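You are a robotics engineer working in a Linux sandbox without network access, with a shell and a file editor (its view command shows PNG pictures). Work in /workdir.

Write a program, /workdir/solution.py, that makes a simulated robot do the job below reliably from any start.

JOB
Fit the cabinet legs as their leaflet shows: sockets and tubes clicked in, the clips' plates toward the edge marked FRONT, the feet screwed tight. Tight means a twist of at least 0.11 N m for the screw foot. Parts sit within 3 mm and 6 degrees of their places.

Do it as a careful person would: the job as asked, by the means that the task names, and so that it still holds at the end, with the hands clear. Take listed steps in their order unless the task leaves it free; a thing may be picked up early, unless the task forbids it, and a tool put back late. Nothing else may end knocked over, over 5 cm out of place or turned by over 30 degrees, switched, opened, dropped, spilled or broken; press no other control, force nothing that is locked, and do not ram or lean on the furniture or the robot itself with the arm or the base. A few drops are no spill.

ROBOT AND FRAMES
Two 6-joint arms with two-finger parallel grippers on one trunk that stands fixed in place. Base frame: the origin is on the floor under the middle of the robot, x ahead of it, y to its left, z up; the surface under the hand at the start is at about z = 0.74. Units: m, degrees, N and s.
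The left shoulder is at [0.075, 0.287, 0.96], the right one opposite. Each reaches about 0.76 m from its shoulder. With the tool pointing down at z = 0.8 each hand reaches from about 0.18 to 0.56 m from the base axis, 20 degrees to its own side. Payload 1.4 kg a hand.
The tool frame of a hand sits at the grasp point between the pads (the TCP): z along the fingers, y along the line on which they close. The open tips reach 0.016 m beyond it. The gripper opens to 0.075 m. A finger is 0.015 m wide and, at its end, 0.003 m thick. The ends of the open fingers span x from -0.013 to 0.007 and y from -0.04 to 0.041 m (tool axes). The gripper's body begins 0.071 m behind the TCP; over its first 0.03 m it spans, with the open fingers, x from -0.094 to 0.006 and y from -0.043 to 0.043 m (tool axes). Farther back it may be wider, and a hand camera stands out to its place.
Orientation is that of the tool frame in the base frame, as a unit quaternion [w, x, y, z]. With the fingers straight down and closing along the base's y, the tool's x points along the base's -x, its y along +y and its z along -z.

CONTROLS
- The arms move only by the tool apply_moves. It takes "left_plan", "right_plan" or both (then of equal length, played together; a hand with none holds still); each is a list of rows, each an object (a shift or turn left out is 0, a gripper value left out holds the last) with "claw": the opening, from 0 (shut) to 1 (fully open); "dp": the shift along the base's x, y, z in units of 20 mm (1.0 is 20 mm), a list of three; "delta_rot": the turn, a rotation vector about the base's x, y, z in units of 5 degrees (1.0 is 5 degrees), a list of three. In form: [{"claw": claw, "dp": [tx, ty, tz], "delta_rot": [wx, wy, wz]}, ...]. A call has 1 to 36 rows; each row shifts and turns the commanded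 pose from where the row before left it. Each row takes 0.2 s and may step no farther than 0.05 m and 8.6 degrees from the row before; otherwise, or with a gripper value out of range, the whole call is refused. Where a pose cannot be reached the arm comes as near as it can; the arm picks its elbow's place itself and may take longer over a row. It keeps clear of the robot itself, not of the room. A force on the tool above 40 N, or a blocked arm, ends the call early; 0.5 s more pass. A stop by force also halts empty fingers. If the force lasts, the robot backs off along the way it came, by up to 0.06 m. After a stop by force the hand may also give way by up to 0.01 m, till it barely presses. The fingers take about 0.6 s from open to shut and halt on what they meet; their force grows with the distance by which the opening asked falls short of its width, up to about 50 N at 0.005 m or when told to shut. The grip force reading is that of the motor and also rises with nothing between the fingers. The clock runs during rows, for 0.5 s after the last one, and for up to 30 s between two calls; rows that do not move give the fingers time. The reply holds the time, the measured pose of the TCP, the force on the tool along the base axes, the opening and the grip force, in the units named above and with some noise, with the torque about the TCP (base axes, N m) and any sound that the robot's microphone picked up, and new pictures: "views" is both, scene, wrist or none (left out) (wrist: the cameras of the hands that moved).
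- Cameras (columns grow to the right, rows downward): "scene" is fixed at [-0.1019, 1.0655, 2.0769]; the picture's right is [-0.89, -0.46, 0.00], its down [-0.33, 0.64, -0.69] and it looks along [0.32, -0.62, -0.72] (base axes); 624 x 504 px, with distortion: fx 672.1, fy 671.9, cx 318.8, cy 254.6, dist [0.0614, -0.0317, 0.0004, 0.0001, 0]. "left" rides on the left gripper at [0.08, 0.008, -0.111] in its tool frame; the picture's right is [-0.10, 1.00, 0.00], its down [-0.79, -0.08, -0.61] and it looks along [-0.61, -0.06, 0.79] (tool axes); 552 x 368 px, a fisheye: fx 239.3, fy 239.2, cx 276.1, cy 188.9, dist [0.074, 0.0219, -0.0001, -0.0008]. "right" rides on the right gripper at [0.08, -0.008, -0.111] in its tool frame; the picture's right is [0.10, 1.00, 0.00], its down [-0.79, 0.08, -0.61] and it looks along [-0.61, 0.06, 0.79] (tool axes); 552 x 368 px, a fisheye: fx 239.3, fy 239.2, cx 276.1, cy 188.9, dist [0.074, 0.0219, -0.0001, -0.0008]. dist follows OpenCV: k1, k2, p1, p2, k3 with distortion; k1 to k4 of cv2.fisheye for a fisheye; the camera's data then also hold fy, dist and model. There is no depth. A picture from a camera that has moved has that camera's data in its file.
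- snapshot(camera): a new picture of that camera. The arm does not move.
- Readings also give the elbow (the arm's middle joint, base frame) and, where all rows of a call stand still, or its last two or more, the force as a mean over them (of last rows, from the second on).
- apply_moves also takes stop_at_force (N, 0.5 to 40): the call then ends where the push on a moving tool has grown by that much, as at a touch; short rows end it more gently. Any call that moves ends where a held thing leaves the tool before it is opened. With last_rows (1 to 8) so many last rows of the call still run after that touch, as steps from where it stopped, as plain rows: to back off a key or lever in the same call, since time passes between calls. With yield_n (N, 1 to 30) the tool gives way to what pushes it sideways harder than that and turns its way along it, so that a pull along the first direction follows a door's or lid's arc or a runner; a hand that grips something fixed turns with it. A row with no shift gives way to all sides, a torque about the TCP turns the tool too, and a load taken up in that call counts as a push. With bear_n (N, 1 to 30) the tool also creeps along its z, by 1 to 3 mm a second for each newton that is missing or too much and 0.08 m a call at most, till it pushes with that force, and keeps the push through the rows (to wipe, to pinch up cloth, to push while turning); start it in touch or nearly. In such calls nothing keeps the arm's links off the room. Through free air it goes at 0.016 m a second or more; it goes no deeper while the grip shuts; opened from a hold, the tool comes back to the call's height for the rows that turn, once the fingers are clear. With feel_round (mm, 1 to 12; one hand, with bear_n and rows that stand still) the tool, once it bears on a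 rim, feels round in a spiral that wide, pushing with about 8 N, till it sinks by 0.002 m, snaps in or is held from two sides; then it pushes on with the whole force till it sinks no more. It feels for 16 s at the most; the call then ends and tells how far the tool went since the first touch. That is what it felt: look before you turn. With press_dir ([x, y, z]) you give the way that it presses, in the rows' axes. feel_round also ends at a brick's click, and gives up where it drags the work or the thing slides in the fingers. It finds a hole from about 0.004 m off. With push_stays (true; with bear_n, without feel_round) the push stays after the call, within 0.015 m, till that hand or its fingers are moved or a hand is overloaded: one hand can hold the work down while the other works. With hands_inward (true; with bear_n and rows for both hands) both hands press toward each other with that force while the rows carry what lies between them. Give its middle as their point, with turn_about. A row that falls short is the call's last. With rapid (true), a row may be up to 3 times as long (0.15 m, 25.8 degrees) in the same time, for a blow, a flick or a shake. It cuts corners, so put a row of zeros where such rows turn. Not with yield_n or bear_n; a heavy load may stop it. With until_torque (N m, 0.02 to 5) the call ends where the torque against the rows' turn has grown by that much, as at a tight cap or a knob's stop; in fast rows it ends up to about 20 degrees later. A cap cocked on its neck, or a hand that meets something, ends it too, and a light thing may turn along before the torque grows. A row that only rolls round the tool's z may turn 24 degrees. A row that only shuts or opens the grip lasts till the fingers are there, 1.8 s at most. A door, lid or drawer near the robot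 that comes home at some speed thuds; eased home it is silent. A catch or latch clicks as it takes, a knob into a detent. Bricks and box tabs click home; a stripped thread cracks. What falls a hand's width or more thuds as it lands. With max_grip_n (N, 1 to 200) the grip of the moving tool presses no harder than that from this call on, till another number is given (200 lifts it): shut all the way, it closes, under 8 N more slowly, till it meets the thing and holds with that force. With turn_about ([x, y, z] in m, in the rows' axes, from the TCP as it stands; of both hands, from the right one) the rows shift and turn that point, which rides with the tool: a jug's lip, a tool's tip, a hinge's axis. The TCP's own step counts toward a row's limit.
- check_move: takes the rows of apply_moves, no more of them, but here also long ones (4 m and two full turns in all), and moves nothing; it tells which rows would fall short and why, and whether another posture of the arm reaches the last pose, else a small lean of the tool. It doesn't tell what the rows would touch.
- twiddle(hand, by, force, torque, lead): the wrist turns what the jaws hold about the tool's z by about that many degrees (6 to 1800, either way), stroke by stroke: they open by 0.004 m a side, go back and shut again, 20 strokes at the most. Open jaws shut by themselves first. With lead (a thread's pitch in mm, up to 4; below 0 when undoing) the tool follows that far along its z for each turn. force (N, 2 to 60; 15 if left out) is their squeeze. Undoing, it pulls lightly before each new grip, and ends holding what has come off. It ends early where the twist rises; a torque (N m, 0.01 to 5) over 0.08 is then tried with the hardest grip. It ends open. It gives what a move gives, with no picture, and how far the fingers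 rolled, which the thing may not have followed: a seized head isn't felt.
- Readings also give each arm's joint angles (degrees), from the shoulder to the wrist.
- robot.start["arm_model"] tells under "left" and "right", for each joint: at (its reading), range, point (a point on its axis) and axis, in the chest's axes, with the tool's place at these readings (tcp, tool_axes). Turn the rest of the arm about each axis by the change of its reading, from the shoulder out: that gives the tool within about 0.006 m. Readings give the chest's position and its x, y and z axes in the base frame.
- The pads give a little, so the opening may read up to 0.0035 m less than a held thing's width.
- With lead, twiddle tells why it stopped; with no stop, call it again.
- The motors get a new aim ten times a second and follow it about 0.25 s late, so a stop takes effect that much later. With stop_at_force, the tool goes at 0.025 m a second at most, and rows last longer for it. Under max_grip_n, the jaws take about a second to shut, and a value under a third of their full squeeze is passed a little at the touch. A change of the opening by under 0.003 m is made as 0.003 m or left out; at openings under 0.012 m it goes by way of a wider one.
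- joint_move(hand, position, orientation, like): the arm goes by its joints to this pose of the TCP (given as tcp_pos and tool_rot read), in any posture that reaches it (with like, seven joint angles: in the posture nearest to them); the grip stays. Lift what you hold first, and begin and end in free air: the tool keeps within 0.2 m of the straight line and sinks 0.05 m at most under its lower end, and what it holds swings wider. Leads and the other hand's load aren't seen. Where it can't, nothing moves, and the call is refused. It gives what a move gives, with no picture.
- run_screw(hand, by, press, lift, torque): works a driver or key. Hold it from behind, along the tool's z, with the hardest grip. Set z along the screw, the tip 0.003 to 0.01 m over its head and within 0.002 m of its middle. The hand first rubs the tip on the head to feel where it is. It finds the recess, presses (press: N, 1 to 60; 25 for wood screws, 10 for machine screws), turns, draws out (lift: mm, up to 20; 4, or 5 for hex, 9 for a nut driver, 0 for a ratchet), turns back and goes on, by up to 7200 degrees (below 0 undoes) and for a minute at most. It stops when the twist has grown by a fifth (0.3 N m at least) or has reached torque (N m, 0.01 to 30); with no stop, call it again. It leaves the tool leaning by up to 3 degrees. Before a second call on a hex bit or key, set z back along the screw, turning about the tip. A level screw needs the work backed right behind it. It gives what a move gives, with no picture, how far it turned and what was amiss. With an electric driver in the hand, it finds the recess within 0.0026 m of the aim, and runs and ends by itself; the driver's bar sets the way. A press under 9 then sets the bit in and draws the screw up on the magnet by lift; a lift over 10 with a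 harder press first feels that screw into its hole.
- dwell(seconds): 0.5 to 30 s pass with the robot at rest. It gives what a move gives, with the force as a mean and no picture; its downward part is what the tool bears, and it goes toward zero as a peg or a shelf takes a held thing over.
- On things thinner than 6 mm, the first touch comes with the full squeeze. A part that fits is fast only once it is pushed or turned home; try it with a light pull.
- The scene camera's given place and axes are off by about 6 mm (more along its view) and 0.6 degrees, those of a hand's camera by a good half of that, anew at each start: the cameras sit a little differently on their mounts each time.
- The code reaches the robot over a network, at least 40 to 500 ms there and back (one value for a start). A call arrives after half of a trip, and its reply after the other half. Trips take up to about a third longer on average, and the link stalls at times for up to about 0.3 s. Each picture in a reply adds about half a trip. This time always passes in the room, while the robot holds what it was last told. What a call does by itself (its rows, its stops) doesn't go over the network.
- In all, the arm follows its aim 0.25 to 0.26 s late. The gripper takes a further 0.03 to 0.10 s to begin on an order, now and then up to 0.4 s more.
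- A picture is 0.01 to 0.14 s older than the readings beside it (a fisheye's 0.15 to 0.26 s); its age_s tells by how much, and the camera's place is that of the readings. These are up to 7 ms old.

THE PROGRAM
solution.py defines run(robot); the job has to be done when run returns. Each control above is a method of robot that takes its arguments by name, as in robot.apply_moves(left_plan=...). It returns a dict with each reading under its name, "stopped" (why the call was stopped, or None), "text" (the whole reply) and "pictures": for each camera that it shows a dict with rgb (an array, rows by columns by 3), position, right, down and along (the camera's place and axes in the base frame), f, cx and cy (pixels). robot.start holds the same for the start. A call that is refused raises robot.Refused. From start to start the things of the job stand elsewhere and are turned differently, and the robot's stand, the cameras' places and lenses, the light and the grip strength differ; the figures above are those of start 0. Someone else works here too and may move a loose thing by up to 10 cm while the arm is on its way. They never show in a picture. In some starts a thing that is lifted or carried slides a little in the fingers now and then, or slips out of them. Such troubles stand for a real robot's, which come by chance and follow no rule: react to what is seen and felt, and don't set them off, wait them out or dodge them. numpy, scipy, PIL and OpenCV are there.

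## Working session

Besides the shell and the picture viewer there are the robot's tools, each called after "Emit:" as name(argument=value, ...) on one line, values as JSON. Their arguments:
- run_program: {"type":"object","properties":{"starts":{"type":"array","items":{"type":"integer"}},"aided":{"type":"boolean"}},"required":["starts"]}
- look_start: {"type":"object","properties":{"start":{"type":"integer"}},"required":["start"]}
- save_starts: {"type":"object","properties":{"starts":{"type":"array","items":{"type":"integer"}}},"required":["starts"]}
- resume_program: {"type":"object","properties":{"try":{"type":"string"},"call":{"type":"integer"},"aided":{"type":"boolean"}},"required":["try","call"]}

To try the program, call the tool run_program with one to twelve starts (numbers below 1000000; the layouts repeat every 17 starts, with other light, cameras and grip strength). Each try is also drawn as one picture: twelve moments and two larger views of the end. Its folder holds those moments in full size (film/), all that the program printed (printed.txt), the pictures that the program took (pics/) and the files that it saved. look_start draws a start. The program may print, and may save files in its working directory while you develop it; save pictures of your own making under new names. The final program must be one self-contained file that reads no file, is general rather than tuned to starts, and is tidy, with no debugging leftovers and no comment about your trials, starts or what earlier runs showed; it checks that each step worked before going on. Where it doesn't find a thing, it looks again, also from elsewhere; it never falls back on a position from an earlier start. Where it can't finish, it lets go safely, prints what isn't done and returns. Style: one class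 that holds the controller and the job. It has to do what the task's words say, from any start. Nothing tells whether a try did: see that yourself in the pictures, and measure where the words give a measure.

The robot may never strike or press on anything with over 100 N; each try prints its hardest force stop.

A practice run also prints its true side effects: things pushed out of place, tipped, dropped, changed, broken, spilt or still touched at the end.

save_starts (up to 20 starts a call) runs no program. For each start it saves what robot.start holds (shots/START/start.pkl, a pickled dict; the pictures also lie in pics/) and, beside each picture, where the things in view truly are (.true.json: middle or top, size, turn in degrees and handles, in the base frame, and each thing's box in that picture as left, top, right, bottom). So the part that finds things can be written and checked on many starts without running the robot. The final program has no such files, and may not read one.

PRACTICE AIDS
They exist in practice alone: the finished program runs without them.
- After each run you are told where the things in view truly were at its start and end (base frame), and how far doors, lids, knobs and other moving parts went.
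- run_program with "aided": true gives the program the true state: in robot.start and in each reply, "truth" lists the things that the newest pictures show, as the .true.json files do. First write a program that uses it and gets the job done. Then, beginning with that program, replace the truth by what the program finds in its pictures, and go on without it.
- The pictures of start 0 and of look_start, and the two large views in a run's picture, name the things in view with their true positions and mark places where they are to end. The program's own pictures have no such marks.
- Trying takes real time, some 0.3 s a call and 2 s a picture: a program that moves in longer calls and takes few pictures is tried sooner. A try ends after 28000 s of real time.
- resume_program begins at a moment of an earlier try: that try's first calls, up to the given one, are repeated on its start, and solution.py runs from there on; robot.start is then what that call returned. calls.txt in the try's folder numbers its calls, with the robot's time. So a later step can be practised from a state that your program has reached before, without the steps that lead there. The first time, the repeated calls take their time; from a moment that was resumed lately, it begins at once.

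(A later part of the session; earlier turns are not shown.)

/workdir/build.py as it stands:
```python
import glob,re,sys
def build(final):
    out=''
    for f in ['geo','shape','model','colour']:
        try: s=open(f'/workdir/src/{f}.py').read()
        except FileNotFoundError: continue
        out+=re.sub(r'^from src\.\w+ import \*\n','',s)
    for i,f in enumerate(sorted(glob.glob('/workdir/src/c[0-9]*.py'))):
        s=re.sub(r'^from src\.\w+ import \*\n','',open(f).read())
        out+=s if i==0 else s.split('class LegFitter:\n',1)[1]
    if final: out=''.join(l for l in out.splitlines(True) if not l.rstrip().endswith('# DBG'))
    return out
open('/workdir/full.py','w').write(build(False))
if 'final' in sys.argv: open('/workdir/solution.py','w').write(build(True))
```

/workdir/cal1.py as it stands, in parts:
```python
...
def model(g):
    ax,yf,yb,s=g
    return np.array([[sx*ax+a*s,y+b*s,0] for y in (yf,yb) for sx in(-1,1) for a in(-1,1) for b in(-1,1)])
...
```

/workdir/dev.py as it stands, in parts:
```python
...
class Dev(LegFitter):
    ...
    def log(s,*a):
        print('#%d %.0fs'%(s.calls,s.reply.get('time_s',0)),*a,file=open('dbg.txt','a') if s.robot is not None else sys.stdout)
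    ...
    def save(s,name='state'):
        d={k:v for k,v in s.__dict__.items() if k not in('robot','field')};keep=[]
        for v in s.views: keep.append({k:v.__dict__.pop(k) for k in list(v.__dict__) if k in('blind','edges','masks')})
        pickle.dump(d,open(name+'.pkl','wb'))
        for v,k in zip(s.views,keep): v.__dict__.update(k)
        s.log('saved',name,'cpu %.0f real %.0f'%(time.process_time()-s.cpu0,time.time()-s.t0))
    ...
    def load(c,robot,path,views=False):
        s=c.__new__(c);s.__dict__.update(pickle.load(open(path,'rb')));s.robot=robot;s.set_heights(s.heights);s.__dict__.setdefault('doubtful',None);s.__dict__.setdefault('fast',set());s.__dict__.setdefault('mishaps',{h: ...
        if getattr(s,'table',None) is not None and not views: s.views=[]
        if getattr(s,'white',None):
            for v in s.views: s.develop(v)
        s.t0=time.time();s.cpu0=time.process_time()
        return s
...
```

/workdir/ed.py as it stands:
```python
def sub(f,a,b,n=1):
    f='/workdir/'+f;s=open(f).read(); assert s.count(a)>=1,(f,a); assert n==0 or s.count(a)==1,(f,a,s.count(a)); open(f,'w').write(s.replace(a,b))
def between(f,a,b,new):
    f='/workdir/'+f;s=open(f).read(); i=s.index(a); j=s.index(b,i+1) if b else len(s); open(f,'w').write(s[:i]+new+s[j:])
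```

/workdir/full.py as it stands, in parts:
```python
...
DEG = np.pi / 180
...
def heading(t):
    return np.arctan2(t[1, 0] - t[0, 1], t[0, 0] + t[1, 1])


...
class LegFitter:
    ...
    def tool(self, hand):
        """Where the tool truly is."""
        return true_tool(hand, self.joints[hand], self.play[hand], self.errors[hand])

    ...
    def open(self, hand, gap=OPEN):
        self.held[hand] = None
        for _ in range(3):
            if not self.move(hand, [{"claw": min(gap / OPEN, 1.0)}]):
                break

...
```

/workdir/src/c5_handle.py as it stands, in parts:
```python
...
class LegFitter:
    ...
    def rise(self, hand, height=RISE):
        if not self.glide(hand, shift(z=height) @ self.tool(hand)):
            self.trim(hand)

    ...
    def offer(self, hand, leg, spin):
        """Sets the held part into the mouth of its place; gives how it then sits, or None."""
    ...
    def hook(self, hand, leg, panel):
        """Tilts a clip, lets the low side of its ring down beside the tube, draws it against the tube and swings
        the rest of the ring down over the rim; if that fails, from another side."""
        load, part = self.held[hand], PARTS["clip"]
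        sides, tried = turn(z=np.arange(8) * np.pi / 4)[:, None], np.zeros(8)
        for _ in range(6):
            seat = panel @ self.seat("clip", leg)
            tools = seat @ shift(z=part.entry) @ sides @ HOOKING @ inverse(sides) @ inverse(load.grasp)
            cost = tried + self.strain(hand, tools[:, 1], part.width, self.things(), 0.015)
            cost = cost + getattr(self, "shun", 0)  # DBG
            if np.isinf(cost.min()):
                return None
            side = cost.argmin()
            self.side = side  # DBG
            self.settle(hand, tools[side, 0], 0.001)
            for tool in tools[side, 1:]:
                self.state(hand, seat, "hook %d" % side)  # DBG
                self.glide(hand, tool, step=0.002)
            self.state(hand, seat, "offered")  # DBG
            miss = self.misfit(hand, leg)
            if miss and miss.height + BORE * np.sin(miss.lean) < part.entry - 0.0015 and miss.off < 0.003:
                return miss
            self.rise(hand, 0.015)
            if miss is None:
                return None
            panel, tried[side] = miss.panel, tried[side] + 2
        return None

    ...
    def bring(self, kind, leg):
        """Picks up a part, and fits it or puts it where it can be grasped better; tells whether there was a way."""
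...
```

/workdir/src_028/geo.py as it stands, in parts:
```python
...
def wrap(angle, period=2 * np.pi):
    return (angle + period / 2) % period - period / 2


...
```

```bash
cd /workdir && cat src/c2_sight.py; cat st10.py; cat rep.py; cat seg.py; cat rv.py
```

```text
from src.model import *


class LegFitter:

    # ------------------------------------------------------------ pictures and calibration

    def look(self, hand, picture=None):
        """Takes a picture with a hand's camera."""
        if picture is None:
            picture = self.call("snapshot", camera=hand)["pictures"][hand]
        axes = Rotation.from_matrix(np.array([picture["right"], picture["down"], picture["along"]]).T)
        camera = frame(picture["position"], axes.as_matrix())
        self.mounts[hand].append(inverse(self.reading(hand)) @ camera)
        self.lens[hand] = {key: picture[key] for key in ("model", "f", "fy", "cx", "cy", "dist")}
        self.lens[hand]["size"] = picture["rgb"].shape
        read = frame(self.reading(hand)[:3, 3], (camera @ inverse(self.given_mount(hand)))[:3, :3])
        view = SimpleNamespace(hand=hand, rgb=picture["rgb"], lens=self.lens[hand], q=backward(hand, read),
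                               play=self.play[hand], gap=self.gap(hand), seen=None)
        self.place_view(view)
        if self.white:
            self.develop(view)
        else:
            self.views.append(view)
        self.looked(view)  # DBG
        return view

    def given_mount(self, hand):
        mounts = np.array(self.mounts[hand])
        return frame(mounts[:, :3, 3].mean(0), Rotation.from_matrix(mounts[:, :3, :3]).mean().as_matrix())

    def mount(self, hand):
        """The camera's true pose in the tool frame."""
        return self.given_mount(hand) @ twist(self.errors[hand][54:])

    def place_view(self, view):
        view.tool = true_tool(view.hand, view.q, view.play, self.errors[view.hand])
        view.pose = view.tool @ self.mount(view.hand)

    def develop(self, view):
        """Works out a picture's colours, and where the robot hides the table in it."""
        view.edges, view.masks = colour_maps(view.rgb, self.white[view.hand])
        rows, columns = view.rgb.shape[:2]
        ways = rays(view.lens, np.stack(np.meshgrid(np.arange(1, columns, 3), np.arange(1, rows, 3)), -1))
        stand = np.isfinite(first_hit(ROBOT_STAND, view.pose[:3, 3], ways @ view.pose[:3, :3].T))
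        stand = cv2.resize(cv2.dilate(stand.astype(np.float32), np.ones((5, 5))), (columns, rows))
        view.blind = (stand + hand_mask(view.lens, self.mount(view.hand), view.gap) > 0.5).astype(np.uint8)

    def colours_at(self, views, points):
        """The colours that the pictures show at the points, where the gripper does not hide them."""
        colours = [np.zeros((0, 3))]
        for view in views:
            pixels = project(view.lens, apply(inverse(view.pose), points))
            hidden = sample(hand_mask(view.lens, self.mount(view.hand), view.gap), pixels)
            colours.append(sample(view.rgb, pixels)[hidden < 0.5])
        return np.vstack(colours)

    def balance_colours(self):
        """Takes the panel's top for white."""
        points = apply(self.panel, 0.02 * np.mgrid[-4:5, -3:4, :1].reshape(3, -1).T)
        self.white = {hand: np.median(self.colours_at(self.sightings(hand), points), axis=0) for hand in HANDS}
        for view in self.views:
            self.develop(view)

    def look_around(self, hand, points, count, earlier=(), lowest=0.86):
        """Yields pictures that show the points from ways that the earlier ones did not."""
        number = 2500
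        tools = tool_pose(points[self.random.integers(len(points), size=number)],
                          self.random.uniform(-2.6, 2.6, number), self.random.uniform(-0.35, 0.65, number))
        tools = tools @ shift(self.random.uniform(-0.06, 0.03, number), self.random.normal(0, 0.07, number),
                              -self.random.uniform(0.11, 0.27, number))
        tools = tools[(self.reach(hand, tools) > 7 * DEG) & (tools[:, 2, 3] > lowest)][:400]
        tools = tools[self.clearance(hand, tools, OPEN) > 0.02]
        cameras = np.concatenate([tools @ self.mount(hand)] + [view.pose[None] for view in earlier])
        local = apply(inverse(cameras), points)
        hidden = sample(hand_mask(self.lens[hand], self.mount(hand), OPEN), project(self.lens[hand], local))
        ways = unit(cameras[:, None, :3, 3] - points)
        hidden += [first_hit(ROBOT_STAND, eye, points - eye) < 1 for eye in cameras[:, :3, 3]]
        worth = ((hidden < 0.5) * np.minimum(1, 0.3 / np.linalg.norm(local, axis=-1)) ** 2
                 * np.clip(4 * (ways[..., 2] - 0.35), 0, 1))
        novelty, untried = np.ones(worth.shape), list(range(len(tools)))

        def count_in(i):
            novelty[:] *= 1 - 0.9 * worth[i] * np.exp(-((ways - ways[i]) ** 2).sum(-1) / 0.25)

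        for i in range(len(tools), len(cameras)):
            count_in(i)
        while count and untried:
            best = untried.pop(np.argmax((worth * novelty).sum(1)[untried]))
            if self.travel(hand, tools[best]):
                count_in(best)
                count -= 1
                yield self.look(hand)

    def spots_on_panel(self, view):
        """The dark spots of a picture, and where they would lie at the height of the panel's top."""
        spots = dark_spots(view.rgb)
        ways = rays(view.lens, spots) @ view.pose[:3, :3].T
        spots, ways = spots[ways[:, 2] < -0.15], ways[ways[:, 2] < -0.15]
        return spots, view.pose[:3, 3] + ways * (PANEL_TOP - view.pose[2, 3]) / ways[:, 2:]

    def sight_holes(self, view, panel, groups):
        """Works out the camera's pose over the panel from at least so many of its groups of four holes."""
        camera, (spots, flat) = inverse(panel) @ view.pose, self.spots_on_panel(view)
        flat = apply(inverse(panel), flat)[:, :2]
        holes, pixels = [], []
        for leg, middle in enumerate(LEGS):
            near = np.flatnonzero(np.linalg.norm(flat - middle, axis=1) < 0.055)[:12]
            for four in map(list, itertools.combinations(near, 4)):
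                square = flat[four] - flat[four].mean(0)
                order = 2 * (square[:, 0] > 0) + (square[:, 1] > 0)
                if len(set(order)) == 4 and np.abs(square - PEGS[order]).max() < 0.0055:
                    holes += list(4 * leg + order)
                    pixels += list(spots[four])
                    break
        if len(holes) < 4 * groups:
            return False

        def residuals(x):
            return (project(view.lens, apply(inverse(camera @ twist(x)), HOLES[holes])) - pixels).reshape(len(x), -1)

        x, information = gauss_newton(residuals, np.zeros(6), 8)
        if not np.sqrt(np.mean(residuals(x[None]) ** 2)) < 0.35:
            return False
        view.seen, view.doubt = camera @ twist(x), np.linalg.inv(information) * 0.15 ** 2
        view.holes = holes, np.array(pixels)  # DBG
        return True

    def panel_guesses(self, view):
        """Poses of the panel, but for half a turn, that would explain three groups of spots in a picture."""
        flat = self.spots_on_panel(view)[1]
        groups = np.unique(np.linalg.norm(flat[:, None] - flat, axis=-1) < 0.05, axis=0)
        for corner, long, short in itertools.permutations([flat[g].mean(0) for g in groups if g.sum() == 4], 3):
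            sides = np.linalg.norm([long - corner, short - corner], axis=1) / (2 * LEGS[3])
            if np.abs(sides - 1).max() < 0.25:
                yield frame((long + short) / 2) @ turn(z=np.arctan2(*(long - corner)[1::-1]))

    def sightings(self, hand):
        return [view for view in self.views if view.hand == hand and view.seen is not None]

    def find_panel(self):
        ground = MAP[30:90:6, 90:200:6].reshape(-1, 3)
        searches = [self.look_around(hand, ground, 4) for hand in HANDS * 3]
        for view in itertools.chain(list(self.views), *searches):
            if any(self.sight_holes(view, guess, 3) for guess in self.panel_guesses(view)):
                found = view.pose @ inverse(view.seen)
                self.panel = shift(*found[:2, 3], PANEL_TOP) @ turn(z=heading(found))
                self.fit_errors()
                self.set_heights(np.where(MAP[..., 0] > self.panel[0, 3] + 0.2, 1.05, 0.85))
                return True
        return False

    def calibrate(self, hand):
        """Takes pictures of the holes from many postures, to which the arm's errors are fitted."""
        for view in self.look_around(hand, apply(self.panel, HOLES), 24):
            guesses = [guess @ turn(z=np.pi * round((heading(self.panel) - heading(guess)) / np.pi))
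                       for guess in self.panel_guesses(view)]
            if any(self.sight_holes(view, guess, 2) for guess in guesses + [self.panel]):
                self.fit_errors()
            if len(self.sightings(hand)) >= 11:
                break
        return len(self.sightings(hand)) >= 5

    def face_front(self):
        """Turns the panel's frame so that the blue label lies at its front edge; tells whether that is plain."""
        blue = []
        for side in (self.panel, self.panel @ turn(z=np.pi)):
            seen = self.colours_at(self.views, apply(side, LABEL))
            blue.append(np.median((seen[:, 2] - seen[:, 0]) / (seen[:, 2] + seen[:, 0] + 1)) if len(seen) else np.nan)
        self.log("blue", blue)  # DBG
        if blue[1] > blue[0]:
            self.panel = self.panel @ turn(z=np.pi)
            for view in self.sightings("left") + self.sightings("right"):  # DBG
                view.seen = turn(z=np.pi) @ view.seen  # DBG
        return abs(blue[0] - blue[1]) > 0.08

    def fit_errors(self):
        sightings = {}
        for hand in HANDS:
            views = self.sightings(hand)
            if views:
                q, mount = np.array([view.q for view in views]), self.given_mount(hand)
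                shaken = forward(hand, q[:, None] + np.diag([0.05, 0.04, 0.04, 0.07, 0.08, 0.12]) * DEG)
                shake = untwist(inverse(forward(hand, q) @ mount)[:, None] @ shaken @ mount)
                doubt = (np.array([view.doubt for view in views]) + np.swapaxes(shake, 1, 2) @ shake
                         + np.diag([0.0002] * 3 + [0.03 * DEG] * 3) ** 2)
                sightings[hand] = (q, np.array([view.play for view in views]), gravity_torques(hand, q), mount,
                                   np.array([view.seen for view in views]), np.linalg.inv(np.linalg.cholesky(doubt)))

        def panel(x):
            return self.panel @ shift(0.01 * x[..., 120], 0.01 * x[..., 121]) @ turn(z=0.02 * x[..., 122])

        def errors(x, hand):
            return ERROR_MEAN + ERROR_SPREAD * (x[..., :60] if hand == "left" else x[..., 60:120])

        def residuals(x):
            terms = [x[:, :120], 0.01 * x[:, 120:]]
            for hand, (q, play, torques, mount, seen, weight) in sightings.items():
                e = errors(x, hand)[:, None]
                cameras = true_tool(hand, q, play, e, torques) @ mount @ twist(e[..., 54:])
                misses = untwist(inverse(cameras) @ panel(x)[:, None] @ seen)
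                terms.append((weight @ misses[..., None]).reshape(len(x), -1))
            return np.hstack(terms)

        start = np.concatenate([(self.errors[hand] - ERROR_MEAN) / ERROR_SPREAD for hand in HANDS] + [np.zeros(3)])
        x, _ = gauss_newton(residuals, start, 4)
        self.calibrated = np.sqrt(np.mean(residuals(x[None])[0, 123:] ** 2)), np.linalg.norm(x[:120])  # DBG
        self.errors, self.panel = {hand: errors(x, hand) for hand in HANDS}, panel(x)
        for view in self.views:
            self.place_view(view)

    def survey(self, hand):
        """Takes pictures of the table on a hand's side of the panel."""
        side = 1 if hand == "left" else -1
        ground = MAP[18:125:7, ::7].reshape(-1, 3)
        across = side * (ground[:, 1] - self.panel[1, 3])
        ground = ground[(across > 0.12) & (across < 0.5)]
        return list(self.look_around(hand, ground, 9, self.views))
from rv import *
import re
for d in sorted(glob.glob('runs/%s*'%sys.argv[1])+glob.glob('runs/%s*'%sys.argv[-1]))[::1+(len(sys.argv)==2)]:
    try: s=Dev.load(None,d+'/state.pkl')
    except FileNotFoundError: continue
    rec={r.call:r for r in s.record};L=open(d+'/dbg.txt').read().splitlines();rows=[]
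    def flush():
        if not rows: return
        a=np.array([r[1:] for r in rows]);st=a[a[:,0]>57.7]
        print(d[5:],rows[0][0],'n',len(a),'last h %.1f tilt %d'%(a[-1,0],a[-1,1]),'| stuck: maxtilt %d'%st[:,1].max(),'aside mean',st[:,2:4].mean(0).round(1),'sd',st[:,2:4].std(0).round(1),'true mean',st[:,4:6].mean(0).round(1),'F %.0f'%st[:,6].mean(),'land err sd',st[:,7:9].std(0).round(1)) if len(st) else print(d[5:],rows[0][0],'first')
        rows.clear()
    for i,l in enumerate(L):
        if ' plan ' in l: flush()
        if 'MISFIT clip' in l and any('offered' in x for x in L[i-5:i]):
            v=[np.array(x.split(),float) for x in re.findall(r'\[([^\]]*)\]',l)]
            o=[x for x in L[i-5:i] if 'offered' in x][-1];F=eval(re.search(r'F (\[.*?\])',o)[1])[2]
            stl=[x for x in L[i-8:i] if ' start ' in x][-1];want=np.array(stl.split('start')[1].split()[:2],float)
            r=rec[int(l.split()[0][1:])];P=[t for t in r.truth if 'panel' in t['name']];C=[t for t in r.truth if 'clip' in t['name']];T=[t for t in r.truth if 'tube' in t['name']]
            if not C or not T: continue
            near=lambda C:min(C,key=lambda t:np.linalg.norm(np.array(t['centre'])-r.tool[:3,3]))
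            C,T=near(C),near(T);y=C['yaw']*DEG;c=np.array(C['centre'][:2])+0.00745*np.array([-np.sin(y),np.cos(y)])
            fw=unit(-r.tool[:2,0]);R=np.array([fw,[-fw[1],fw[0]]]);plate=np.array([np.sin(y),-np.cos(y)])
            rows.append(['%s lean%d q3=%d plate@%d'%(r.hand[0],round(np.arctan2(-r.tool[2,0],-r.tool[2,2])/DEG),r.q[2]/DEG,np.arctan2(*(R@plate)[::-1])/DEG),v[0][2],C['tilt'],*(R@v[1]),*(R@(c-T['centre'][:2])*1e3),F,*(R@(v[1]-want))])
    flush()
import sys,glob,re
for d in sorted(glob.glob('/workdir/runs/%s*'%sys.argv[1])):
    try: L=open(d+'/dbg.txt').read().splitlines()
    except FileNotFoundError: continue
    out=[];
    for l in L:
        w=l.split();c=w[0]
        if w[2]=='plan': out.append(('\n  ' if not out or w[3] not in ''.join(out) else ' ')+('%s%s'%(w[3],w[4]) if not out or w[3] not in ''.join(out) else w[4])+(w[5][0]+w[7] if len(w)>7 else 'NONE'))
        elif 'MISFIT' in l: out.append('.')
        elif 'snap' in l and 'push' in l: out.append('s'+w[3])
        elif 'TURN' in l: out.append('T' if l.endswith('None') else '!')
        elif w[2]=='search': out.append('(search%s)'%c if sum('search' in o for o in out)<6 else 'S')
        else:
            for k in('LOST','PICK FAILED','UNSEEN LOAD','PANEL UNSEEN','RESEAT','no route','gone','NUDGE','SECOND LOOK'):
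                if k in l: out.append('(%s%s)'%(k,c))
            if 'STOP' in l and 'torque' not in l and 'twist' not in l: out.append('(STOP%s)'%c)
            if w[2] in('END','saved'): out.append('\n  '+l)
    print(d.split('/')[-1],''.join(out))
import sys,glob,re
d=glob.glob('/workdir/runs/%s*start%s'%(sys.argv[1],sys.argv[2]))[0]
for l in open(d+'/dbg.txt'):
    m=re.match(r'#(\d+) \d+s (.*)',l)
    if m and int(sys.argv[3])<=int(m[1])<=int(sys.argv[4]) and (len(sys.argv)>5 or not re.match('panel|local',m[2])): print('#'+m[1],re.sub(r' +',' ',m[2])[:int(sys.argv[5]) if len(sys.argv)>5 else 250])
import sys,glob,json;sys.path.insert(0,'/workdir')
from dev import *
import mont
def load(run,start):
    d=glob.glob('/workdir/runs/%s*start%s'%(run,start))[0]
    s=Dev.load(None,d+'/state.pkl');s.dir=d
    s.pics=sorted([f for f in glob.glob(d+'/pics/*.png') if not f.split('/')[-1].startswith('000')],key=lambda f:int(f.split('/')[-1].split('_')[0]))
    s.rec=[r for r in s.record if r.call>0]
    assert len(s.pics)==len(s.rec),(len(s.pics),len(s.rec))
    return s
def view(s,call):
    i=[r.call for r in s.rec].index(call);r=s.rec[i]
    v=SimpleNamespace(hand=r.hand,rgb=cv2.imread(s.pics[i])[...,::-1].copy(),lens=s.lens[r.hand],q=r.q,play=r.play,gap=r.gap,seen=None,truth=r.truth,call=call)
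    s.place_view(v);s.develop(v);return v
def full(s,v,things,k=1.5):
    im=cv2.resize((255*(v.rgb/255.)**.7).astype(np.uint8),None,fx=k,fy=k,interpolation=cv2.INTER_CUBIC)[...,::-1].copy()
    for t in things:
        for x,y in (project(v.lens,apply(inverse(v.pose),s.contour(v,t,list(things))[0]))+.5)*k-.5: cv2.circle(im,(int(round(x)),int(round(y))),1,(0,255,255),-1)
    cv2.putText(im,str(v.call),(3,14),0,.5,(0,255,255),1)
    return im
if __name__=='__main__':
    s=load(*sys.argv[1:3]);mont.mont([full(s,view(s,int(c)),s.things(),1.2) for c in sys.argv[3:]],'/workdir/pics/m.png',2)
```

```bash
cd /workdir && ls runs/036_start74/st runs/036_start81/st runs/036_start82/st | tr '\n' ' '; python3 seg.py 036 74 501 700 170 | grep -v "^#[0-9]* [0-9]*s panel\|load\| start " | head -90
```

```text
runs/036_start74/st: 0158_socket3.pkl 0177_socket2.pkl 0207_socket1.pkl 0233_socket0.pkl 0265_tube3.pkl 0294_tube2.pkl 0319_tube1.pkl 0356_tube0.pkl 0374_tube0.pkl 0409_clip1.pkl 0427_clip1.pkl 0441_clip1.pkl 0501_clip0.pkl 0628_clip0.pkl 0745_foot3.pkl 0775_foot3.pkl 0857_foot2.pkl 0872_foot2.pkl 0897_foot2.pkl 0982_foot1.pkl 1005_foot1.pkl 1090_foot0.pkl 1107_foot0.pkl 1127_foot0.pkl  runs/036_start81/st: 0083_socket3.pkl 0108_socket2.pkl 0149_socket1.pkl 0166_socket1.pkl 0192_socket1.pkl 0210_socket0.pkl 0236_tube3.pkl 0283_tube2.pkl 0307_tube1.pkl 0344_tube0.pkl 0380_clip1.pkl 0419_clip0.pkl 0563_foot3.pkl 0603_foot3.pkl 0715_foot2.pkl 0732_foot2.pkl 0750_foot2.pkl 0841_foot1.pkl 0864_foot1.pkl 0942_foot0.pkl 0958_foot0.pkl 0977_foot0.pkl  runs/036_start82/st: 0084_socket2.pkl 0111_socket3.pkl 0140_socket0.pkl 0173_socket1.pkl 0199_tube2.pkl 0246_tube3.pkl 0260_tube3.pkl 0291_tube0.pkl 0319_tube1.pkl 0335_tube1.pkl 0373_clip0.pkl 0538_clip1.pkl 0553_clip1.pkl 0582_foot2.pkl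 0605_foot2.pkl 0718_foot3.pkl 0739_foot3.pkl 0825_foot0.pkl 0847_foot0.pkl 0911_foot1.pkl 0927_foot1.pkl 0951_foot1.pkl #501 panel 0.8 [-0.7 -1. 1.2 0.1 0.1 0. ]
#501 INSPECT clip 1 0.71 0.1 -0.0 -0.6 -0.3 0.6 0.1
#501 plan clip 0 left 1.6 -10
#505 pick left clip [0.2144 0.2949 0.7402] 0.68 0.2 -0.3 -0.4 -0.0 0.0 0.4 
#507 lowered [-0.4 0.2 -0.7]
#512 panel 0.81 [ 1.2 -0. 0.4 -0.3 0.1 -0.1]
#520  offered [-0.9 -1.1 58.2] [-0.5 0.2 0. ] lag [ 0.3 -0.8 -7.3] F [5.6, -1.7, 15.2] Tz 0.13 gap 0.0395 
#521 panel 0.78 [ 1.5 -0.8 -1.2 -0. 0.2 -0.3]
#521  MISFIT clip [-0.8 0.3 59.6] [-1.2 0.4] 0.4
#526  offered [-1. -1.5 58.1] [-0.6 0.4 0.1] lag [ 1.2 -1.3 -6.7] F [6.7, -1.7, 14.0] Tz 0.06 gap 0.0395 
#527 panel 0.78 [ 0.4 -0.6 -0.9 0. 0.2 -0.1]
#527  MISFIT clip [-0.4 0.2 59.4] [-0.9 0.3] 0.5
#532  offered [ 0.3 -1.2 58. ] [-0.3 0.6 -0. ] lag [ 1.3 -1.1 -6.3] F [6.4, -1.4, 13.9] Tz -0.05 gap 0.0395 
#533 panel 0.78 [-0. -0. -1.1 0.1 -0. 0.1]
#533  MISFIT clip [ 1.1 0.5 60.4] [1. 0.5] 0.3
#542  offered [ 1.8 -2. 58.3] [-0.2 -0.1 0.1] lag [ 1.3 0.8 -7.7] F [1.7, 0.2, 13.9] Tz -0.08 gap 0.0395 
#543 panel 0.78 [-1.5 1.1 -1.6 0. -0. 0.2]
#543  MISFIT clip [ 2.4 -2. 60.6] [ 2.4 -2. ] -0.1
#548  offered [-0.1 -1.2 57.5] [0.2 0.3 0.1] lag [ 1.9 0.6 -7. ] F [5.3, -2.1, 13.7] Tz -0.05 gap 0.0395 
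#549 panel 0.77 [ 0.8 -0.1 -1.1 -0.1 0. -0.1]
#549  MISFIT clip [-0.3 -0.1 59.4] [-0.8 0. ] 0.5
#555  offered [-0.4 -1.1 57.5] [ 0.3 0.4 -0.1] lag [ 1.4 -1.2 -6.5] F [6.6, -2.3, 16.2] Tz -0.01 gap 0.0395 
#556 panel 0.78 [ 0.1 0.1 -1.1 -0.1 0.1 -0. ]
#556  MISFIT clip [-0.6 0.1 59.4] [-1. 0.2] 0.1
#563  offered [ 0.5 -1.9 58.1] [-0.2 0.1 0. ] lag [ 0.8 -1.7 -6.8] F [5.7, -3.1, 15.3] Tz -0.04 gap 0.0395 
#564 panel 0.79 [ 0.1 -0.4 -1.1 0.1 -0.1 -0.1]
#564  MISFIT clip [ 0.8 -1. 60.8] [ 0.8 -1. ] 0.4
#570  offered [-0.9 -2.3 58.2] [-0.3 0.4 0.1] lag [ 1.5 -1.4 -6.6] F [5.3, -3.1, 15.0] Tz -0.11 gap 0.0395 
#571 panel 0.77 [ 0. -0.1 -1.2 -0. 0. 0. ]
#571  MISFIT clip [-0.7 -1.2 60.5] [-0.7 -1.2] 0.3
#578  offered [-0.1 -0.8 58.4] [-0.2 0.4 0. ] lag [ 0.3 -0.6 -7.5] F [2.7, -0.3, 12.5] Tz 0.01 gap 0.0395 
#579 panel 0.77 [ 0.2 -0.5 -1. 0.1 0. -0. ]
#579  MISFIT clip [ 0.8 0.6 60.6] [0.8 0.6] 0.6
#582  offered [ 0.8 0.9 58.1] [-0.3 0.1 0.3] lag [ 2.2 0.9 -7.9] F [6.7, -2.4, 13.8] Tz -0.05 gap 0.0395 
#583 panel 0.78 [-0.8 0.8 -1.4 0. 0.1 0.2]
#583  MISFIT clip [ 1.1 1.6 60.5] [1. 1.6] 0.4
#592  offered [-0.7 0.3 58. ] [-0.2 0.1 -0.2] lag [ 0.6 -0.3 -7.1] F [6.1, -0.4, 16.7] Tz 0.07 gap 0.0395 
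#593 panel 0.78 [ 0.4 -0.3 -1.4 -0.1 0.1 -0.1]
#593  MISFIT clip [-0.4 1.3 60. ] [-0.7 1.4] 0.1
#600  offered [-0.3 -2. 58.2] [-0.1 0.4 0.1] lag [ 1. -1.8 -7.2] F [1.8, 1.0, 11.8] Tz -0.08 gap 0.0395 
#601 panel 0.77 [ 0.9 -0.3 -1.2 -0. 0.1 -0. ]
#601  MISFIT clip [ 0.1 -0.2 60.2] [-0.1 -0.2] 0.3
#609  offered [ 0. -2.9 58.3] [-0. -0. -0.] lag [ 0.9 -1.3 -7.4] F [0.4, 1.3, 14.1] Tz -0.09 gap 0.0395 
#610 panel 0.77 [-0.8 0.6 -1.4 -0.1 -0.1 0.2]
#610  MISFIT clip [ 0.5 -1.9 60.8] [ 0.5 -1.9] 0.0
#619  offered [ 1.1 -0.8 58. ] [ 0.1 0.2 -0.1] lag [ 3. 0.4 -7.4] F [2.1, -1.0, 12.3] Tz -0.08 gap 0.0395 
#620 panel 0.77 [-0.6 0.4 -1.5 0.2 -0. 0. ]
#620  MISFIT clip [ 1.2 -0.2 61.1] [ 1.3 -0.3] 0.2
#626  put [ 0.4 0.2 -0.3] [0.3 0.2 0.1] lag [-0.5 -0.4 -4.1] F [-0.5, 0.1, 3.8] Tz 0.02 gap 0.0395 
#628 plan clip 0 right 0.1 10
#632 pick right clip [ 0.3277 -0.0406 0.7578] 0.78 0.9 0.8 -0.2 0.0 0.1 0.6 
#636 lowered [ 0.4 -0.5 -0.6]
#641 panel 0.76 [-0.7 0.6 -0.4 0.2 0. -0.3]
#644  offered [-1. -0.7 59.4] [-0.1 0.1 0. ] lag [ 0.3 2.2 -9.5] F [2.5, 2.2, 16.9] Tz 0.05 gap 0.0409 
#645 panel 0.78 [ 0.6 -1.5 -2. 0.1 -0.5 0.1]
#645  MISFIT clip [ 0.6 0.1 61.8] [1.3 0.8] -0.1
#653  offered [-1.8 -0.9 59.4] [ 0.1 -0.2 -0. ] lag [ 1.2 1.1 -8.9] F [2.1, 2.9, 15.7] Tz 0.04 gap 0.0409 
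#654 panel 0.77 [-0.6 -0.1 -2.2 0. -0.4 0. ]
#654  MISFIT clip [ 0.1 -0.7 61.8] [ 0.8 -0.1] -0.5
#660  offered [-2.9 -1.9 59.2] [0. 0.2 0.1] lag [ 0.5 2.3 -9. ] F [0.9, 1.5, 13.4] Tz -0.08 gap 0.0409 
#661 panel 0.77 [ 0.1 -0.4 -1.8 0. -0.4 0.1]
#661  MISFIT clip [-0.5 -1.4 61.4] [-0.1 -1. ] -0.0
#668  offered [-2. -1.3 58.4] [-0.3 0. -0.1] lag [ 1. 1.2 -8.6] F [0.7, 2.1, 16.9] Tz -0.04 gap 0.0409 
#669 panel 0.78 [ 1.3 0.6 -2.4 -0.2 -0. 0.1]
#669  MISFIT clip [-0.4 0.7 60. ] [-0.9 0.3] -0.2
#678  offered [-2. -0.8 58.6] [-0.2 -0.5 0.1] lag [ 0.8 1.7 -8.9] F [1.7, 3.1, 14.0] Tz -0.01 gap 0.0409 
#679 panel 0.81 [-0.3 -0.1 -2.1 -0.1 0. 0. ]
#679  MISFIT clip [-0.1 0.9 60. ] [-0.6 0.5] -0.4
#687  offered [-3.8 -2.5 58.6] [0.1 0.2 0.1] lag [ 0.7 2.8 -8. ] F [-0.8, -2.0, 12.7] Tz -0.05 gap 0.0409 
#688 panel 0.8 [-0.3 -0.2 -2. -0.1 -0.2 -0.1]
#688  MISFIT clip [-1.7 -1.3 60.3] [-2. -1.5] -0.0
#697  offered [-1.7 1.2 59. ] [ 0. -0.2 0. ] lag [ 1.7 0.6 -8.7] F [2.4, 3.1, 16.4] Tz 0.06 gap 0.0409 
#698 panel 0.8 [-0.1 0.3 -1.5 -0.1 -0.1 0.1]
#698  MISFIT clip [-0.1 2.2 60.2] [-0.4 2. ] -0.3
```

```bash
cd /workdir && python3 build.py && cat > drv_hook.py <<'EOF'
import sys,os,glob;sys.path.insert(0,'/workdir')
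from dev import *
def state(robot):
    n=os.getcwd().split('start')[-1].split('_')[0]
    for f in sorted(glob.glob('/workdir/runs/036_start%s/st/*clip*.pkl'%n)):
        if abs(pickle.load(open(f,'rb'))['reply']['time_s']-robot.start['time_s'])<3: return f
def run(robot):
    f=state(robot);print(os.getcwd(),f)
    s=Dev.load(robot,f);leg=int(f[-5]);s.record=[]
    def install(hand,leg,spin):
        tried=np.zeros(8)
        for n in range(8):
            if not s.held[hand]: return
            s.shun=tried*100;s.side=None;s.hooks=1
            miss=s.offer(hand,leg,spin)
            if s.side is None: break
            C=min([t for t in s.now if 'clip' in t['name']],key=lambda t:np.linalg.norm(np.array(t['centre'])-s.tool(hand)[:3,3]),default=None)
            fw=np.arctan2(*(-s.tool(hand)[1::-1,0]));d=(heading(s.panel)+s.side*np.pi/4-fw)
            s.log('RESULT side',s.side,'rel %d'%(wrap(d)/DEG),miss is not None,C and (C['centre'][2],C['tilt']));tried[s.side]+=1
            if miss: s.rise(hand,0.025)
        s.shun=0;s.hooks=6
        LegFitter.install(s,hand,leg,spin)
    s.install=install
    try:
        for _ in range(3):
            if ('clip',leg) not in s.fitted: s.bring('clip',leg)
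    finally: s.save()
EOF
python3 - <<'EOF'
from ed import *
sub('src/c5_handle.py',"""        for _ in range(6):
            seat = panel @ self.seat("clip", leg)
""","""        for _ in range(6):
            if _ >= getattr(self, "hooks", 6):  # DBG
                break  # DBG
            seat = panel @ self.seat("clip", leg)
""")
EOF
python3 build.py; cp drv_hook.py solution.py; tail -3 runs/036_start74/calls.txt; sed -n 499,503p runs/036_start74/calls.txt
```

```text
1226 2708.7 s apply_moves
1227 2709.0 s snapshot
1228 2715.5 s apply_moves
499 1170.5 s apply_moves
500 1173.0 s apply_moves
501 1173.4 s snapshot
502 1177.5 s apply_moves
503 1182.0 s apply_moves
```

Emit:
resume_program(try="036_start74", call=501, aided=true)

```text
start 74: the program crashed; ended at 1350 s after 97 calls; force stops 0; side effects: none; picture: runs/039_start74/film.png
truly, at the start (base frame, m): cabinet floor panel middle [0.394, -0.055, 0.749], turned -82.0 degrees; plinth clip middle [0.22, 0.289, 0.751], turned -25.0 degrees; plinth clip middle [0.254, 0.189, 0.751], turned -100.0 degrees; leg socket middle [0.597, 0.26, 0.759], turned -98.0 degrees; leg tube middle [0.399, 0.163, 0.782], turned -88.0 degrees; screw foot middle [0.209, -0.43, 0.759], turned -47.0 degrees; leg socket middle [0.577, -0.428, 0.759], turned 143.0 degrees; leg tube middle [0.411, 0.31, 0.782], turned -78.0 degrees; screw foot middle [0.355, -0.441, 0.757], turned -82.0 degrees; leg socket middle [0.502, 0.202, 0.759], turned -89.0 degrees; leg tube middle [0.396, 0.23, 0.782], turned -104.0 degrees; screw foot middle [0.228, -0.328, 0.759], turned -123.0 degrees; leg socket middle [0.456, -0.285, 0.759], turned 90.0 degrees; leg tube middle [0.307, 0.255, 0.756], turned 168.0 degrees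; screw foot middle [0.378, -0.317, 0.766], turned -83.0 degrees; thick pine block middle [0.343, -0.362, 0.753], turned -83.0 degrees
truly, at the end (base frame, m): cabinet floor panel middle [0.393, -0.053, 0.749], turned -83.0 degrees; plinth clip middle [0.299, 0.061, 0.797], turned -82.0 degrees; plinth clip middle [0.331, -0.187, 0.797], turned -83.0 degrees; leg socket middle [0.449, 0.08, 0.767], turned -83.0 degrees; leg tube middle [0.482, -0.168, 0.805], turned 176.0 degrees; screw foot middle [0.209, -0.43, 0.759], turned -47.0 degrees; leg socket middle [0.482, -0.168, 0.767], turned 97.0 degrees; leg tube middle [0.339, -0.186, 0.805], turned 128.0 degrees; screw foot middle [0.355, -0.441, 0.757], turned -82.0 degrees; leg socket middle [0.307, 0.062, 0.767], turned 97.0 degrees; leg tube middle [0.449, 0.08, 0.805], turned 174.0 degrees; screw foot middle [0.228, -0.328, 0.759], turned -123.0 degrees; leg socket middle [0.339, -0.186, 0.767], turned -83.0 degrees; leg tube middle [0.307, 0.062, 0.805], turned 142.0 degrees; screw foot middle [0.378, -0.317, 0.766], turned -83.0 degrees; green lever breaker middle [0.325, -0.54, 0.778], turned -93.0 degrees
/workdir/runs/039_start74 /workdir/runs/036_start74/st/0501_clip0.pkl
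Traceback (most recent call last):
  File "solution.py", line 27, in run
    finally: s.save()
             ~~~~~~^^
  File "/workdir/dev.py", line 29, in save
    pickle.dump(d,open(name+'.pkl','wb'))
    ~~~~~~~~~~~^^^^^^^^^^^^^^^^^^^^^^^^^^
AttributeError: Can't get local object 'run.<locals>.install'
```

```bash
cd /workdir && sed -i 's/    finally: s.save()/    finally: del s.install;s.save()/' drv_hook.py && python3 seg.py 039 74 501 700 150 | grep -v "panel\|load" | cut -c1-150
```

```text
#501 plan clip 0 left 1.6 -10
#505 pick left clip [0.2141 0.2945 0.7401] 0.7 -0.0 -0.6 -0.5 -0.0 0.0 -0.2 
#507 lowered [-1.3 -0.3 -0.2]
#513  hook 6 [-3.1 -0.4 67.3] [ 2.4 -14.5 -0.1] lag [ 1.1 -0.7 0.9] F [4.7, -4.4, -1.1] Tz -0.06 gap 0.0397 
#514  hook 6 [-3.4 0.2 62.2] [ 2.3 -14.7 0.1] lag [ 1.5 -1.4 -0.3] F [-0.2, 0.3, 0.0] Tz -0.08 gap 0.0397 
#515  hook 6 [ 1.9 0.9 62.2] [ 2.3 -14.4 0. ] lag [ 3.6 1.9 -0.4] F [-6.4, 3.4, -0.6] Tz 0.08 gap 0.0397 
#516  offered [ 0.8 0.4 56.4] [-0.4 0.8 0.6] lag [ 1.1 0.2 -2.7] F [-5.3, 3.7, 3.5] Tz 0.05 gap 0.0397 
#517  MISFIT clip [ 0.2 -0.1 57.2] [-1.1 0.2] 0.8 lean 0.9
#517 RESULT side 6 rel -165 True (0.856, 0)
#521  hook 5 [-2.7 2.4 69.4] [ -8.8 -12.3 0. ] lag [ 1.8 -0.7 -0.9] F [4.5, -2.8, 0.2] Tz -0.08 gap 0.0397 
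#522  hook 5 [-2.5 2.1 63. ] [ -8.8 -12.2 -0. ] lag [-0.4 -1.4 -2. ] F [-1.5, -0.1, 2.8] Tz 0.01 gap 0.0397 
#523  hook 5 [ 1.7 -1.3 61.1] [ -8.3 -11.4 -0.2] lag [ 0.6 -1.7 0.3] F [-6.9, 4.2, -1.5] Tz 0.05 gap 0.0397 
#524  offered [ 1.3 -0.6 55.5] [ 0.3 0.7 -0.2] lag [-0.1 -1.3 -1.8] F [-5.0, 4.3, 1.7] Tz 0.04 gap 0.0397 
#525  MISFIT clip [ 0.2 -1. 56.2] [-1.4 -0.6] -0.3 lean 0.7
#525 RESULT side 5 rel 150 True (0.855, 1)
#529  hook 7 [-1.3 -3.8 68.9] [11.6 -8.9 -0.1] lag [-0.3 1.5 -1. ] F [-0.8, 3.2, -0.3] Tz -0.11 gap 0.0397 
#530  hook 7 [-1.6 -3.9 62.8] [11.8 -8.9 -0.1] lag [ 0.8 0.1 -3. ] F [1.6, 1.0, 2.3] Tz -0.03 gap 0.0397 
#531  hook 7 [ 2.4 0.9 62.1] [11.5 -8.7 0.1] lag [ 2.9 3. -0.2] F [-6.1, 2.9, -1.7] Tz 0.03 gap 0.0397 
#532  offered [ 1.2 0.6 55. ] [-0.9 0.5 0.2] lag [ 1.1 0.6 -3.1] F [-4.6, 2.6, 3.8] Tz 0.07 gap 0.0397 
#533  MISFIT clip [ 0.9 0.2 56.5] [-0.7 0.6] 0.5 lean 0.8
#533 RESULT side 7 rel -120 True (0.856, 0)
#537  hook 4 [-0.6 3.2 68. ] [-14.8 -2.3 -0.1] lag [ 0.8 -1.1 0.7] F [4.9, -3.8, -0.4] Tz 0.05 gap 0.0397 
#538  hook 4 [ 0.4 2.5 63.4] [-15.1 -2.6 -0.1] lag [ 0.1 0.1 -2.2] F [-0.2, 0.0, 2.5] Tz 0.01 gap 0.0397 
#539  hook 4 [ 0.4 -3.8 63.4] [-14.9 -2.1 -0.2] lag [-0.7 -2. -1.4] F [-3.8, 4.6, 0.0] Tz -0.05 gap 0.0397 
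#540  offered [-2. -4.8 58.1] [-0.1 0.5 0.1] lag [ 1.9 1.8 -4.9] F [-3.1, 3.7, 7.8] Tz -0.07 gap 0.0397 
#541  MISFIT clip [-1.7 -5.3 60.1] [-1.9 -5.2] -0.1 lean 1.0
#542 RESULT side 4 rel 104 False (0.871, 0)
#546  hook 3 [ 3. 2.7 68.7] [-12.1 8.8 0.1] lag [-1. 1.3 -1. ] F [-5.6, 3.1, 0.5] Tz 0.02 gap 0.0397 
#547  hook 3 [ 2.4 2.9 62.6] [-12.2 8.7 0.1] lag [ 0.5 -0.1 -2.5] F [0.3, 0.5, 2.3] Tz 0.05 gap 0.0397 
#548  hook 3 [-1.3 -2. 60.1] [-11.8 8.5 -0.4] lag [-1.9 -4.7 1.3] F [8.1, -1.2, 0.7] Tz -0.04 gap 0.0397 
#549  offered [-1.5 -2. 55.8] [ 0.5 -0.4 -0.7] lag [-0.3 0.3 -0.4] F [-4.9, 5.4, -1.1] Tz -0.08 gap 0.0397 
#550  MISFIT clip [-0.1 -0.9 56.5] [-1.8 -0.6] -0.6 lean 0.7
#550 RESULT side 3 rel 60 True (0.855, 1)
#555  hook 2 [ 4.1 0.5 68.1] [-2.2 15. 0.3] lag [-1.3 1.1 -0.3] F [0.4, -0.3, 0.7] Tz 0.08 gap 0.0397 
#556  hook 2 [ 3.8 0.9 61.4] [-2.2 15. 0.2] lag [ 0.8 0.2 -1.9] F [0.8, -0.5, 1.9] Tz 0.03 gap 0.0397 
#557  hook 2 [-0.7 -1.5 59.1] [-2.6 14. -0.1] lag [-3.6 -1.6 2.6] F [9.5, -2.0, 1.9] Tz -0.03 gap 0.0397 
#558  offered [-1.6 -1.3 55.5] [-0.1 -0.4 -0.4] lag [-0.4 -0.4 -1.6] F [7.4, -2.1, 3.2] Tz -0.06 gap 0.0397 
#559  MISFIT clip [-0.6 -0.2 56.1] [-2.4 0.2] -0.3 lean 0.5
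#559 RESULT side 2 rel 15 True (0.854, 1)
#563  hook 0 [ 1.2 -4.7 68.2] [14.5 2.4 0. ] lag [-0.2 2.2 -0.8] F [-5.6, 6.5, -0.5] Tz -0.07 gap 0.0397 
#564  hook 0 [ 0.7 -4.7 63.2] [15. 2.2 0.2] lag [ 1.3 0.8 -3.7] F [-1.5, 2.4, 1.9] Tz -0.04 gap 0.0397 
#565  hook 0 [ 0.5 0.3 61. ] [14.6 2.1 0.1] lag [0.4 4.6 0.4] F [4.9, -7.7, 0.9] Tz 0.05 gap 0.0397 
#566  offered [-0.3 1. 56. ] [-0.6 -0.3 0.3] lag [ 1. 1.5 -1.8] F [2.4, -3.0, 1.6] Tz 0.09 gap 0.0397 
#567  MISFIT clip [-0.7 0.3 56.8] [-2.2 0.6] 0.4 lean 0.5
#567 RESULT side 0 rel -75 True (0.855, 1)
#571  hook 6 [-3.4 -1.4 68.2] [ 2.4 -14.9 -0.1] lag [ 1.7 0.4 -0.2] F [5.1, -4.7, -0.5] Tz -0.06 gap 0.0397 
#572  hook 6 [-3.4 -1.6 63. ] [ 2.4 -14.8 -0.2] lag [-0.5 -0.7 -2.3] F [0.0, 0.0, 2.9] Tz 0.03 gap 0.0397 
#573  hook 6 [ 2. -2.6 62.5] [ 1.7 -13.9 0.1] lag [ 4.2 0.9 -1.5] F [-6.4, 3.3, 0.0] Tz 0.1 gap 0.0397 
#574  offered [ 1.2 -1.3 58.9] [-0.7 0.7 0.4] lag [ 0.8 1.8 -5.2] F [-0.5, -0.2, 7.6] Tz 0.04 gap 0.0397 
#575  MISFIT clip [ 0.3 -2.6 60.3] [ 0.1 -2.6] 0.4 lean 1.2
#576 RESULT side 6 rel -165 False (0.872, 1)
#579  hook 6 [-3.3 -0.3 68. ] [ 2.5 -14.9 -0.1] lag [ 1.6 -0.8 0.6] F [5.8, -4.3, 0.3] Tz -0.07 gap 0.0397 
#580  hook 6 [-3.2 -0.4 63.2] [ 2.3 -15.1 0.1] lag [ 0.1 -1.6 -2.5] F [0.2, 0.5, 2.4] Tz -0.07 gap 0.0397 
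#581  hook 6 [ 1.8 0.1 61.8] [ 2.2 -14.5 -0.1] lag [ 0.9 0.4 -0.5] F [-5.6, 4.6, -0.7] Tz 0.09 gap 0.0397 
#582  offered [ 1.2 0.5 56.3] [0.1 0.7 0.2] lag [ 0.7 0.5 -2.6] F [-6.1, 3.4, 2.9] Tz 0.1 gap 0.0397 
#583  MISFIT clip [ 0.3 -0.4 57.1] [-1.1 -0.1] 0.4 lean 0.6
#584  slide 6 [ 0.4 0.1 50.5] [ -0.4 0.3 -81. ] lag [ 7. 0.1 -9.4] F [0.6, -1.8, 13.5] Tz 0.05 gap 0.0397 
#585  slide 6 [-0.1 -0.5 43.4] [ -0.4 -0. -81.3] lag [ 7.1 0.2 -9.3] F [2.4, -0.7, 12.1] Tz 0.14 gap 0.0397 
#586  slide 6 [-0.1 -0.5 36.4] [ -0.4 -0.2 -81.3] lag [ 7.1 0.4 -9.3] F [1.6, 0.4, 11.6] Tz 0.07 gap 0.0397 
#587  slide 6 [-0.2 -0.7 29.4] [ -0.3 0.1 -81.3] lag [ 7.1 0.5 -9.3] F [1.7, 1.4, 13.0] Tz 0.06 gap 0.0397 
#588  slide 6 [-0.1 -0.6 22.1] [ -0.3 -0.1 -81.4] lag [ 6.9 0.5 -8.9] F [1.3, 0.8, 14.5] Tz 0.06 gap 0.0397 
#589  slide 6 [-0.1 -0.6 15. ] [ -0.3 -0.4 -81.4] lag [ 6.9 0.4 -9.2] F [1.0, 0.4, 11.8] Tz 0.06 gap 0.0397 
#590  slide 6 [-0.3 -0.9 7.6] [ -0.2 -0. -81.4] lag [ 7.1 0.8 -8.7] F [-2.0, 2.6, 12.2] Tz 0.01 gap 0.0397 
#591  push 6 [-0.6 -0.9 1.3] [-0.3 -0.1 0. ] lag [ 7. 0.8 -9.5] F [0.6, -0.4, 12.0] Tz 0.0 gap 0.0397 
#592  push 12 [ 0.4 -0.4 -1.1] [-0.2 -0.2 0.1] lag [ 11.3 0.9 -11.2] F [0.1, 0.1, 12.6] Tz 0.04 gap 0.0397 
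#593  push 18 [ 0.9 0.3 -3.1] [-0.1 -0.3 0.2] lag [ 16.4 0.3 -14.4] F [4.1, -3.5, 19.2] Tz 0.02 gap 0.0397 
#595  MISFIT clip [ 0.1 0.1 -1. ] [-24.4 5.1] 0.3 lean 0.5
#598 INSPECT clip 0 0.71 0.5 0.0 1.0 0.3 -0.9 0.2
```

```bash
cd /workdir && python3 - <<'EOF'
from ed import *
between('src/model.py',"                    for tilt, outside, under in","\n\n\ndef grasps_of","""                    for tilt, outside, under in ((17, 0.004, -0.003), (17, 0.004, 0.0055), (17, -0.005, 0.0055),
                                                 (0, -0.003, 0.008))])""")
EOF
python3 build.py; cp drv_hook.py solution.py
```

```text
(no output)
```

Emit:
resume_program(try="036_start74", call=501, aided=true)

```text
start 74: the program ran to its end; ended at 1397 s after 117 calls; force stops 0; side effects: none; picture: runs/040_start74/film.png
truly, at the start (base frame, m): cabinet floor panel middle [0.394, -0.055, 0.749], turned -82.0 degrees; plinth clip middle [0.22, 0.289, 0.751], turned -25.0 degrees; plinth clip middle [0.254, 0.189, 0.751], turned -100.0 degrees; leg socket middle [0.597, 0.26, 0.759], turned -98.0 degrees; leg tube middle [0.399, 0.163, 0.782], turned -88.0 degrees; screw foot middle [0.209, -0.43, 0.759], turned -47.0 degrees; leg socket middle [0.577, -0.428, 0.759], turned 143.0 degrees; leg tube middle [0.411, 0.31, 0.782], turned -78.0 degrees; screw foot middle [0.355, -0.441, 0.757], turned -82.0 degrees; leg socket middle [0.502, 0.202, 0.759], turned -89.0 degrees; leg tube middle [0.396, 0.23, 0.782], turned -104.0 degrees; screw foot middle [0.228, -0.328, 0.759], turned -123.0 degrees; leg socket middle [0.456, -0.285, 0.759], turned 90.0 degrees; leg tube middle [0.307, 0.255, 0.756], turned 168.0 degrees; screw foot middle [0.378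, -0.317, 0.766], turned -83.0 degrees; thick pine block middle [0.343, -0.362, 0.753], turned -83.0 degrees
truly, at the end (base frame, m): cabinet floor panel middle [0.392, -0.054, 0.749], turned -82.0 degrees; plinth clip middle [0.297, 0.059, 0.797], turned -82.0 degrees; plinth clip middle [0.331, -0.189, 0.797], turned -82.0 degrees; leg socket middle [0.447, 0.08, 0.767], turned -82.0 degrees; leg tube middle [0.481, -0.168, 0.805], turned 176.0 degrees; screw foot middle [0.209, -0.43, 0.759], turned -47.0 degrees; leg socket middle [0.481, -0.168, 0.767], turned 98.0 degrees; leg tube middle [0.339, -0.187, 0.805], turned 128.0 degrees; leg socket middle [0.304, 0.06, 0.767], turned 98.0 degrees; leg tube middle [0.447, 0.08, 0.805], turned 175.0 degrees; screw foot middle [0.228, -0.328, 0.759], turned -123.0 degrees; leg socket middle [0.339, -0.187, 0.767], turned -82.0 degrees; leg tube middle [0.304, 0.06, 0.805], turned 142.0 degrees; screw foot middle [0.378, -0.317, 0.766], turned -83.0 degrees; cabinet leg leaflet middle [0.688, -0.125, 0.873], turned -84.0 degrees; thick pine block middle [0.343, -0.362, 0.753], turned -83.0 degrees
/workdir/runs/040_start74 /workdir/runs/036_start74/st/0501_clip0.pkl
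```

Emit:
resume_program(try="036_start81", call=419, aided=true)

```text
start 81: the program ran to its end; ended at 1038 s after 94 calls; force stops 0; side effects: none; picture: runs/041_start81/film.png
truly, at the start (base frame, m): cabinet floor panel middle [0.384, 0.011, 0.749], turned -91.0 degrees; plinth clip middle [0.297, 0.349, 0.751], turned -66.0 degrees; plinth clip middle [0.27, 0.27, 0.751], turned -84.0 degrees; leg socket middle [0.58, 0.336, 0.759], turned -99.0 degrees; leg tube middle [0.564, 0.128, 0.782], turned -57.0 degrees; screw foot middle [0.27, -0.328, 0.759], turned 169.0 degrees; leg socket middle [0.625, -0.418, 0.759], turned 155.0 degrees; leg tube middle [0.457, 0.239, 0.782], turned -72.0 degrees; screw foot middle [0.653, -0.299, 0.759], turned 108.0 degrees; leg socket middle [0.551, 0.235, 0.759], turned -91.0 degrees; leg tube middle [0.37, 0.263, 0.782], turned -55.0 degrees; screw foot middle [0.353, -0.426, 0.759], turned 122.0 degrees; leg socket middle [0.536, -0.217, 0.759], turned -74.0 degrees; leg tube middle [0.421, 0.335, 0.782], turned -70.0 degrees; screw foot middle [0.528, -0.295, 0.759], turned -98.0 degrees; green lever breaker middle [0.375, -0.49, 0.778], turned -93.0 degrees
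truly, at the end (base frame, m): cabinet floor panel middle [0.386, 0.01, 0.749], turned -90.0 degrees; plinth clip middle [0.308, -0.115, 0.797], turned -90.0 degrees; plinth clip middle [0.307, 0.135, 0.797], turned -90.0 degrees; leg socket middle [0.459, 0.135, 0.767], turned -180.0 degrees; leg tube middle [0.314, 0.135, 0.805], turned -114.0 degrees; screw foot middle [0.27, -0.328, 0.759], turned 169.0 degrees; leg socket middle [0.315, 0.135, 0.767], turned -90.0 degrees; leg tube middle [0.315, -0.115, 0.805], turned -23.0 degrees; screw foot middle [0.653, -0.299, 0.759], turned 108.0 degrees; leg socket middle [0.315, -0.115, 0.767], turned 0.0 degrees; leg tube middle [0.459, -0.115, 0.805], turned -19.0 degrees; screw foot middle [0.353, -0.426, 0.759], turned 122.0 degrees; leg socket middle [0.459, -0.115, 0.767], turned 0.0 degrees; leg tube middle [0.458, 0.136, 0.805], turned -38.0 degrees; screw foot middle [0.528, -0.295, 0.759], turned -98.0 degrees; green lever breaker middle [0.375, -0.49, 0.778], turned -93.0 degrees
/workdir/runs/041_start81 /workdir/runs/036_start81/st/0419_clip0.pkl
```

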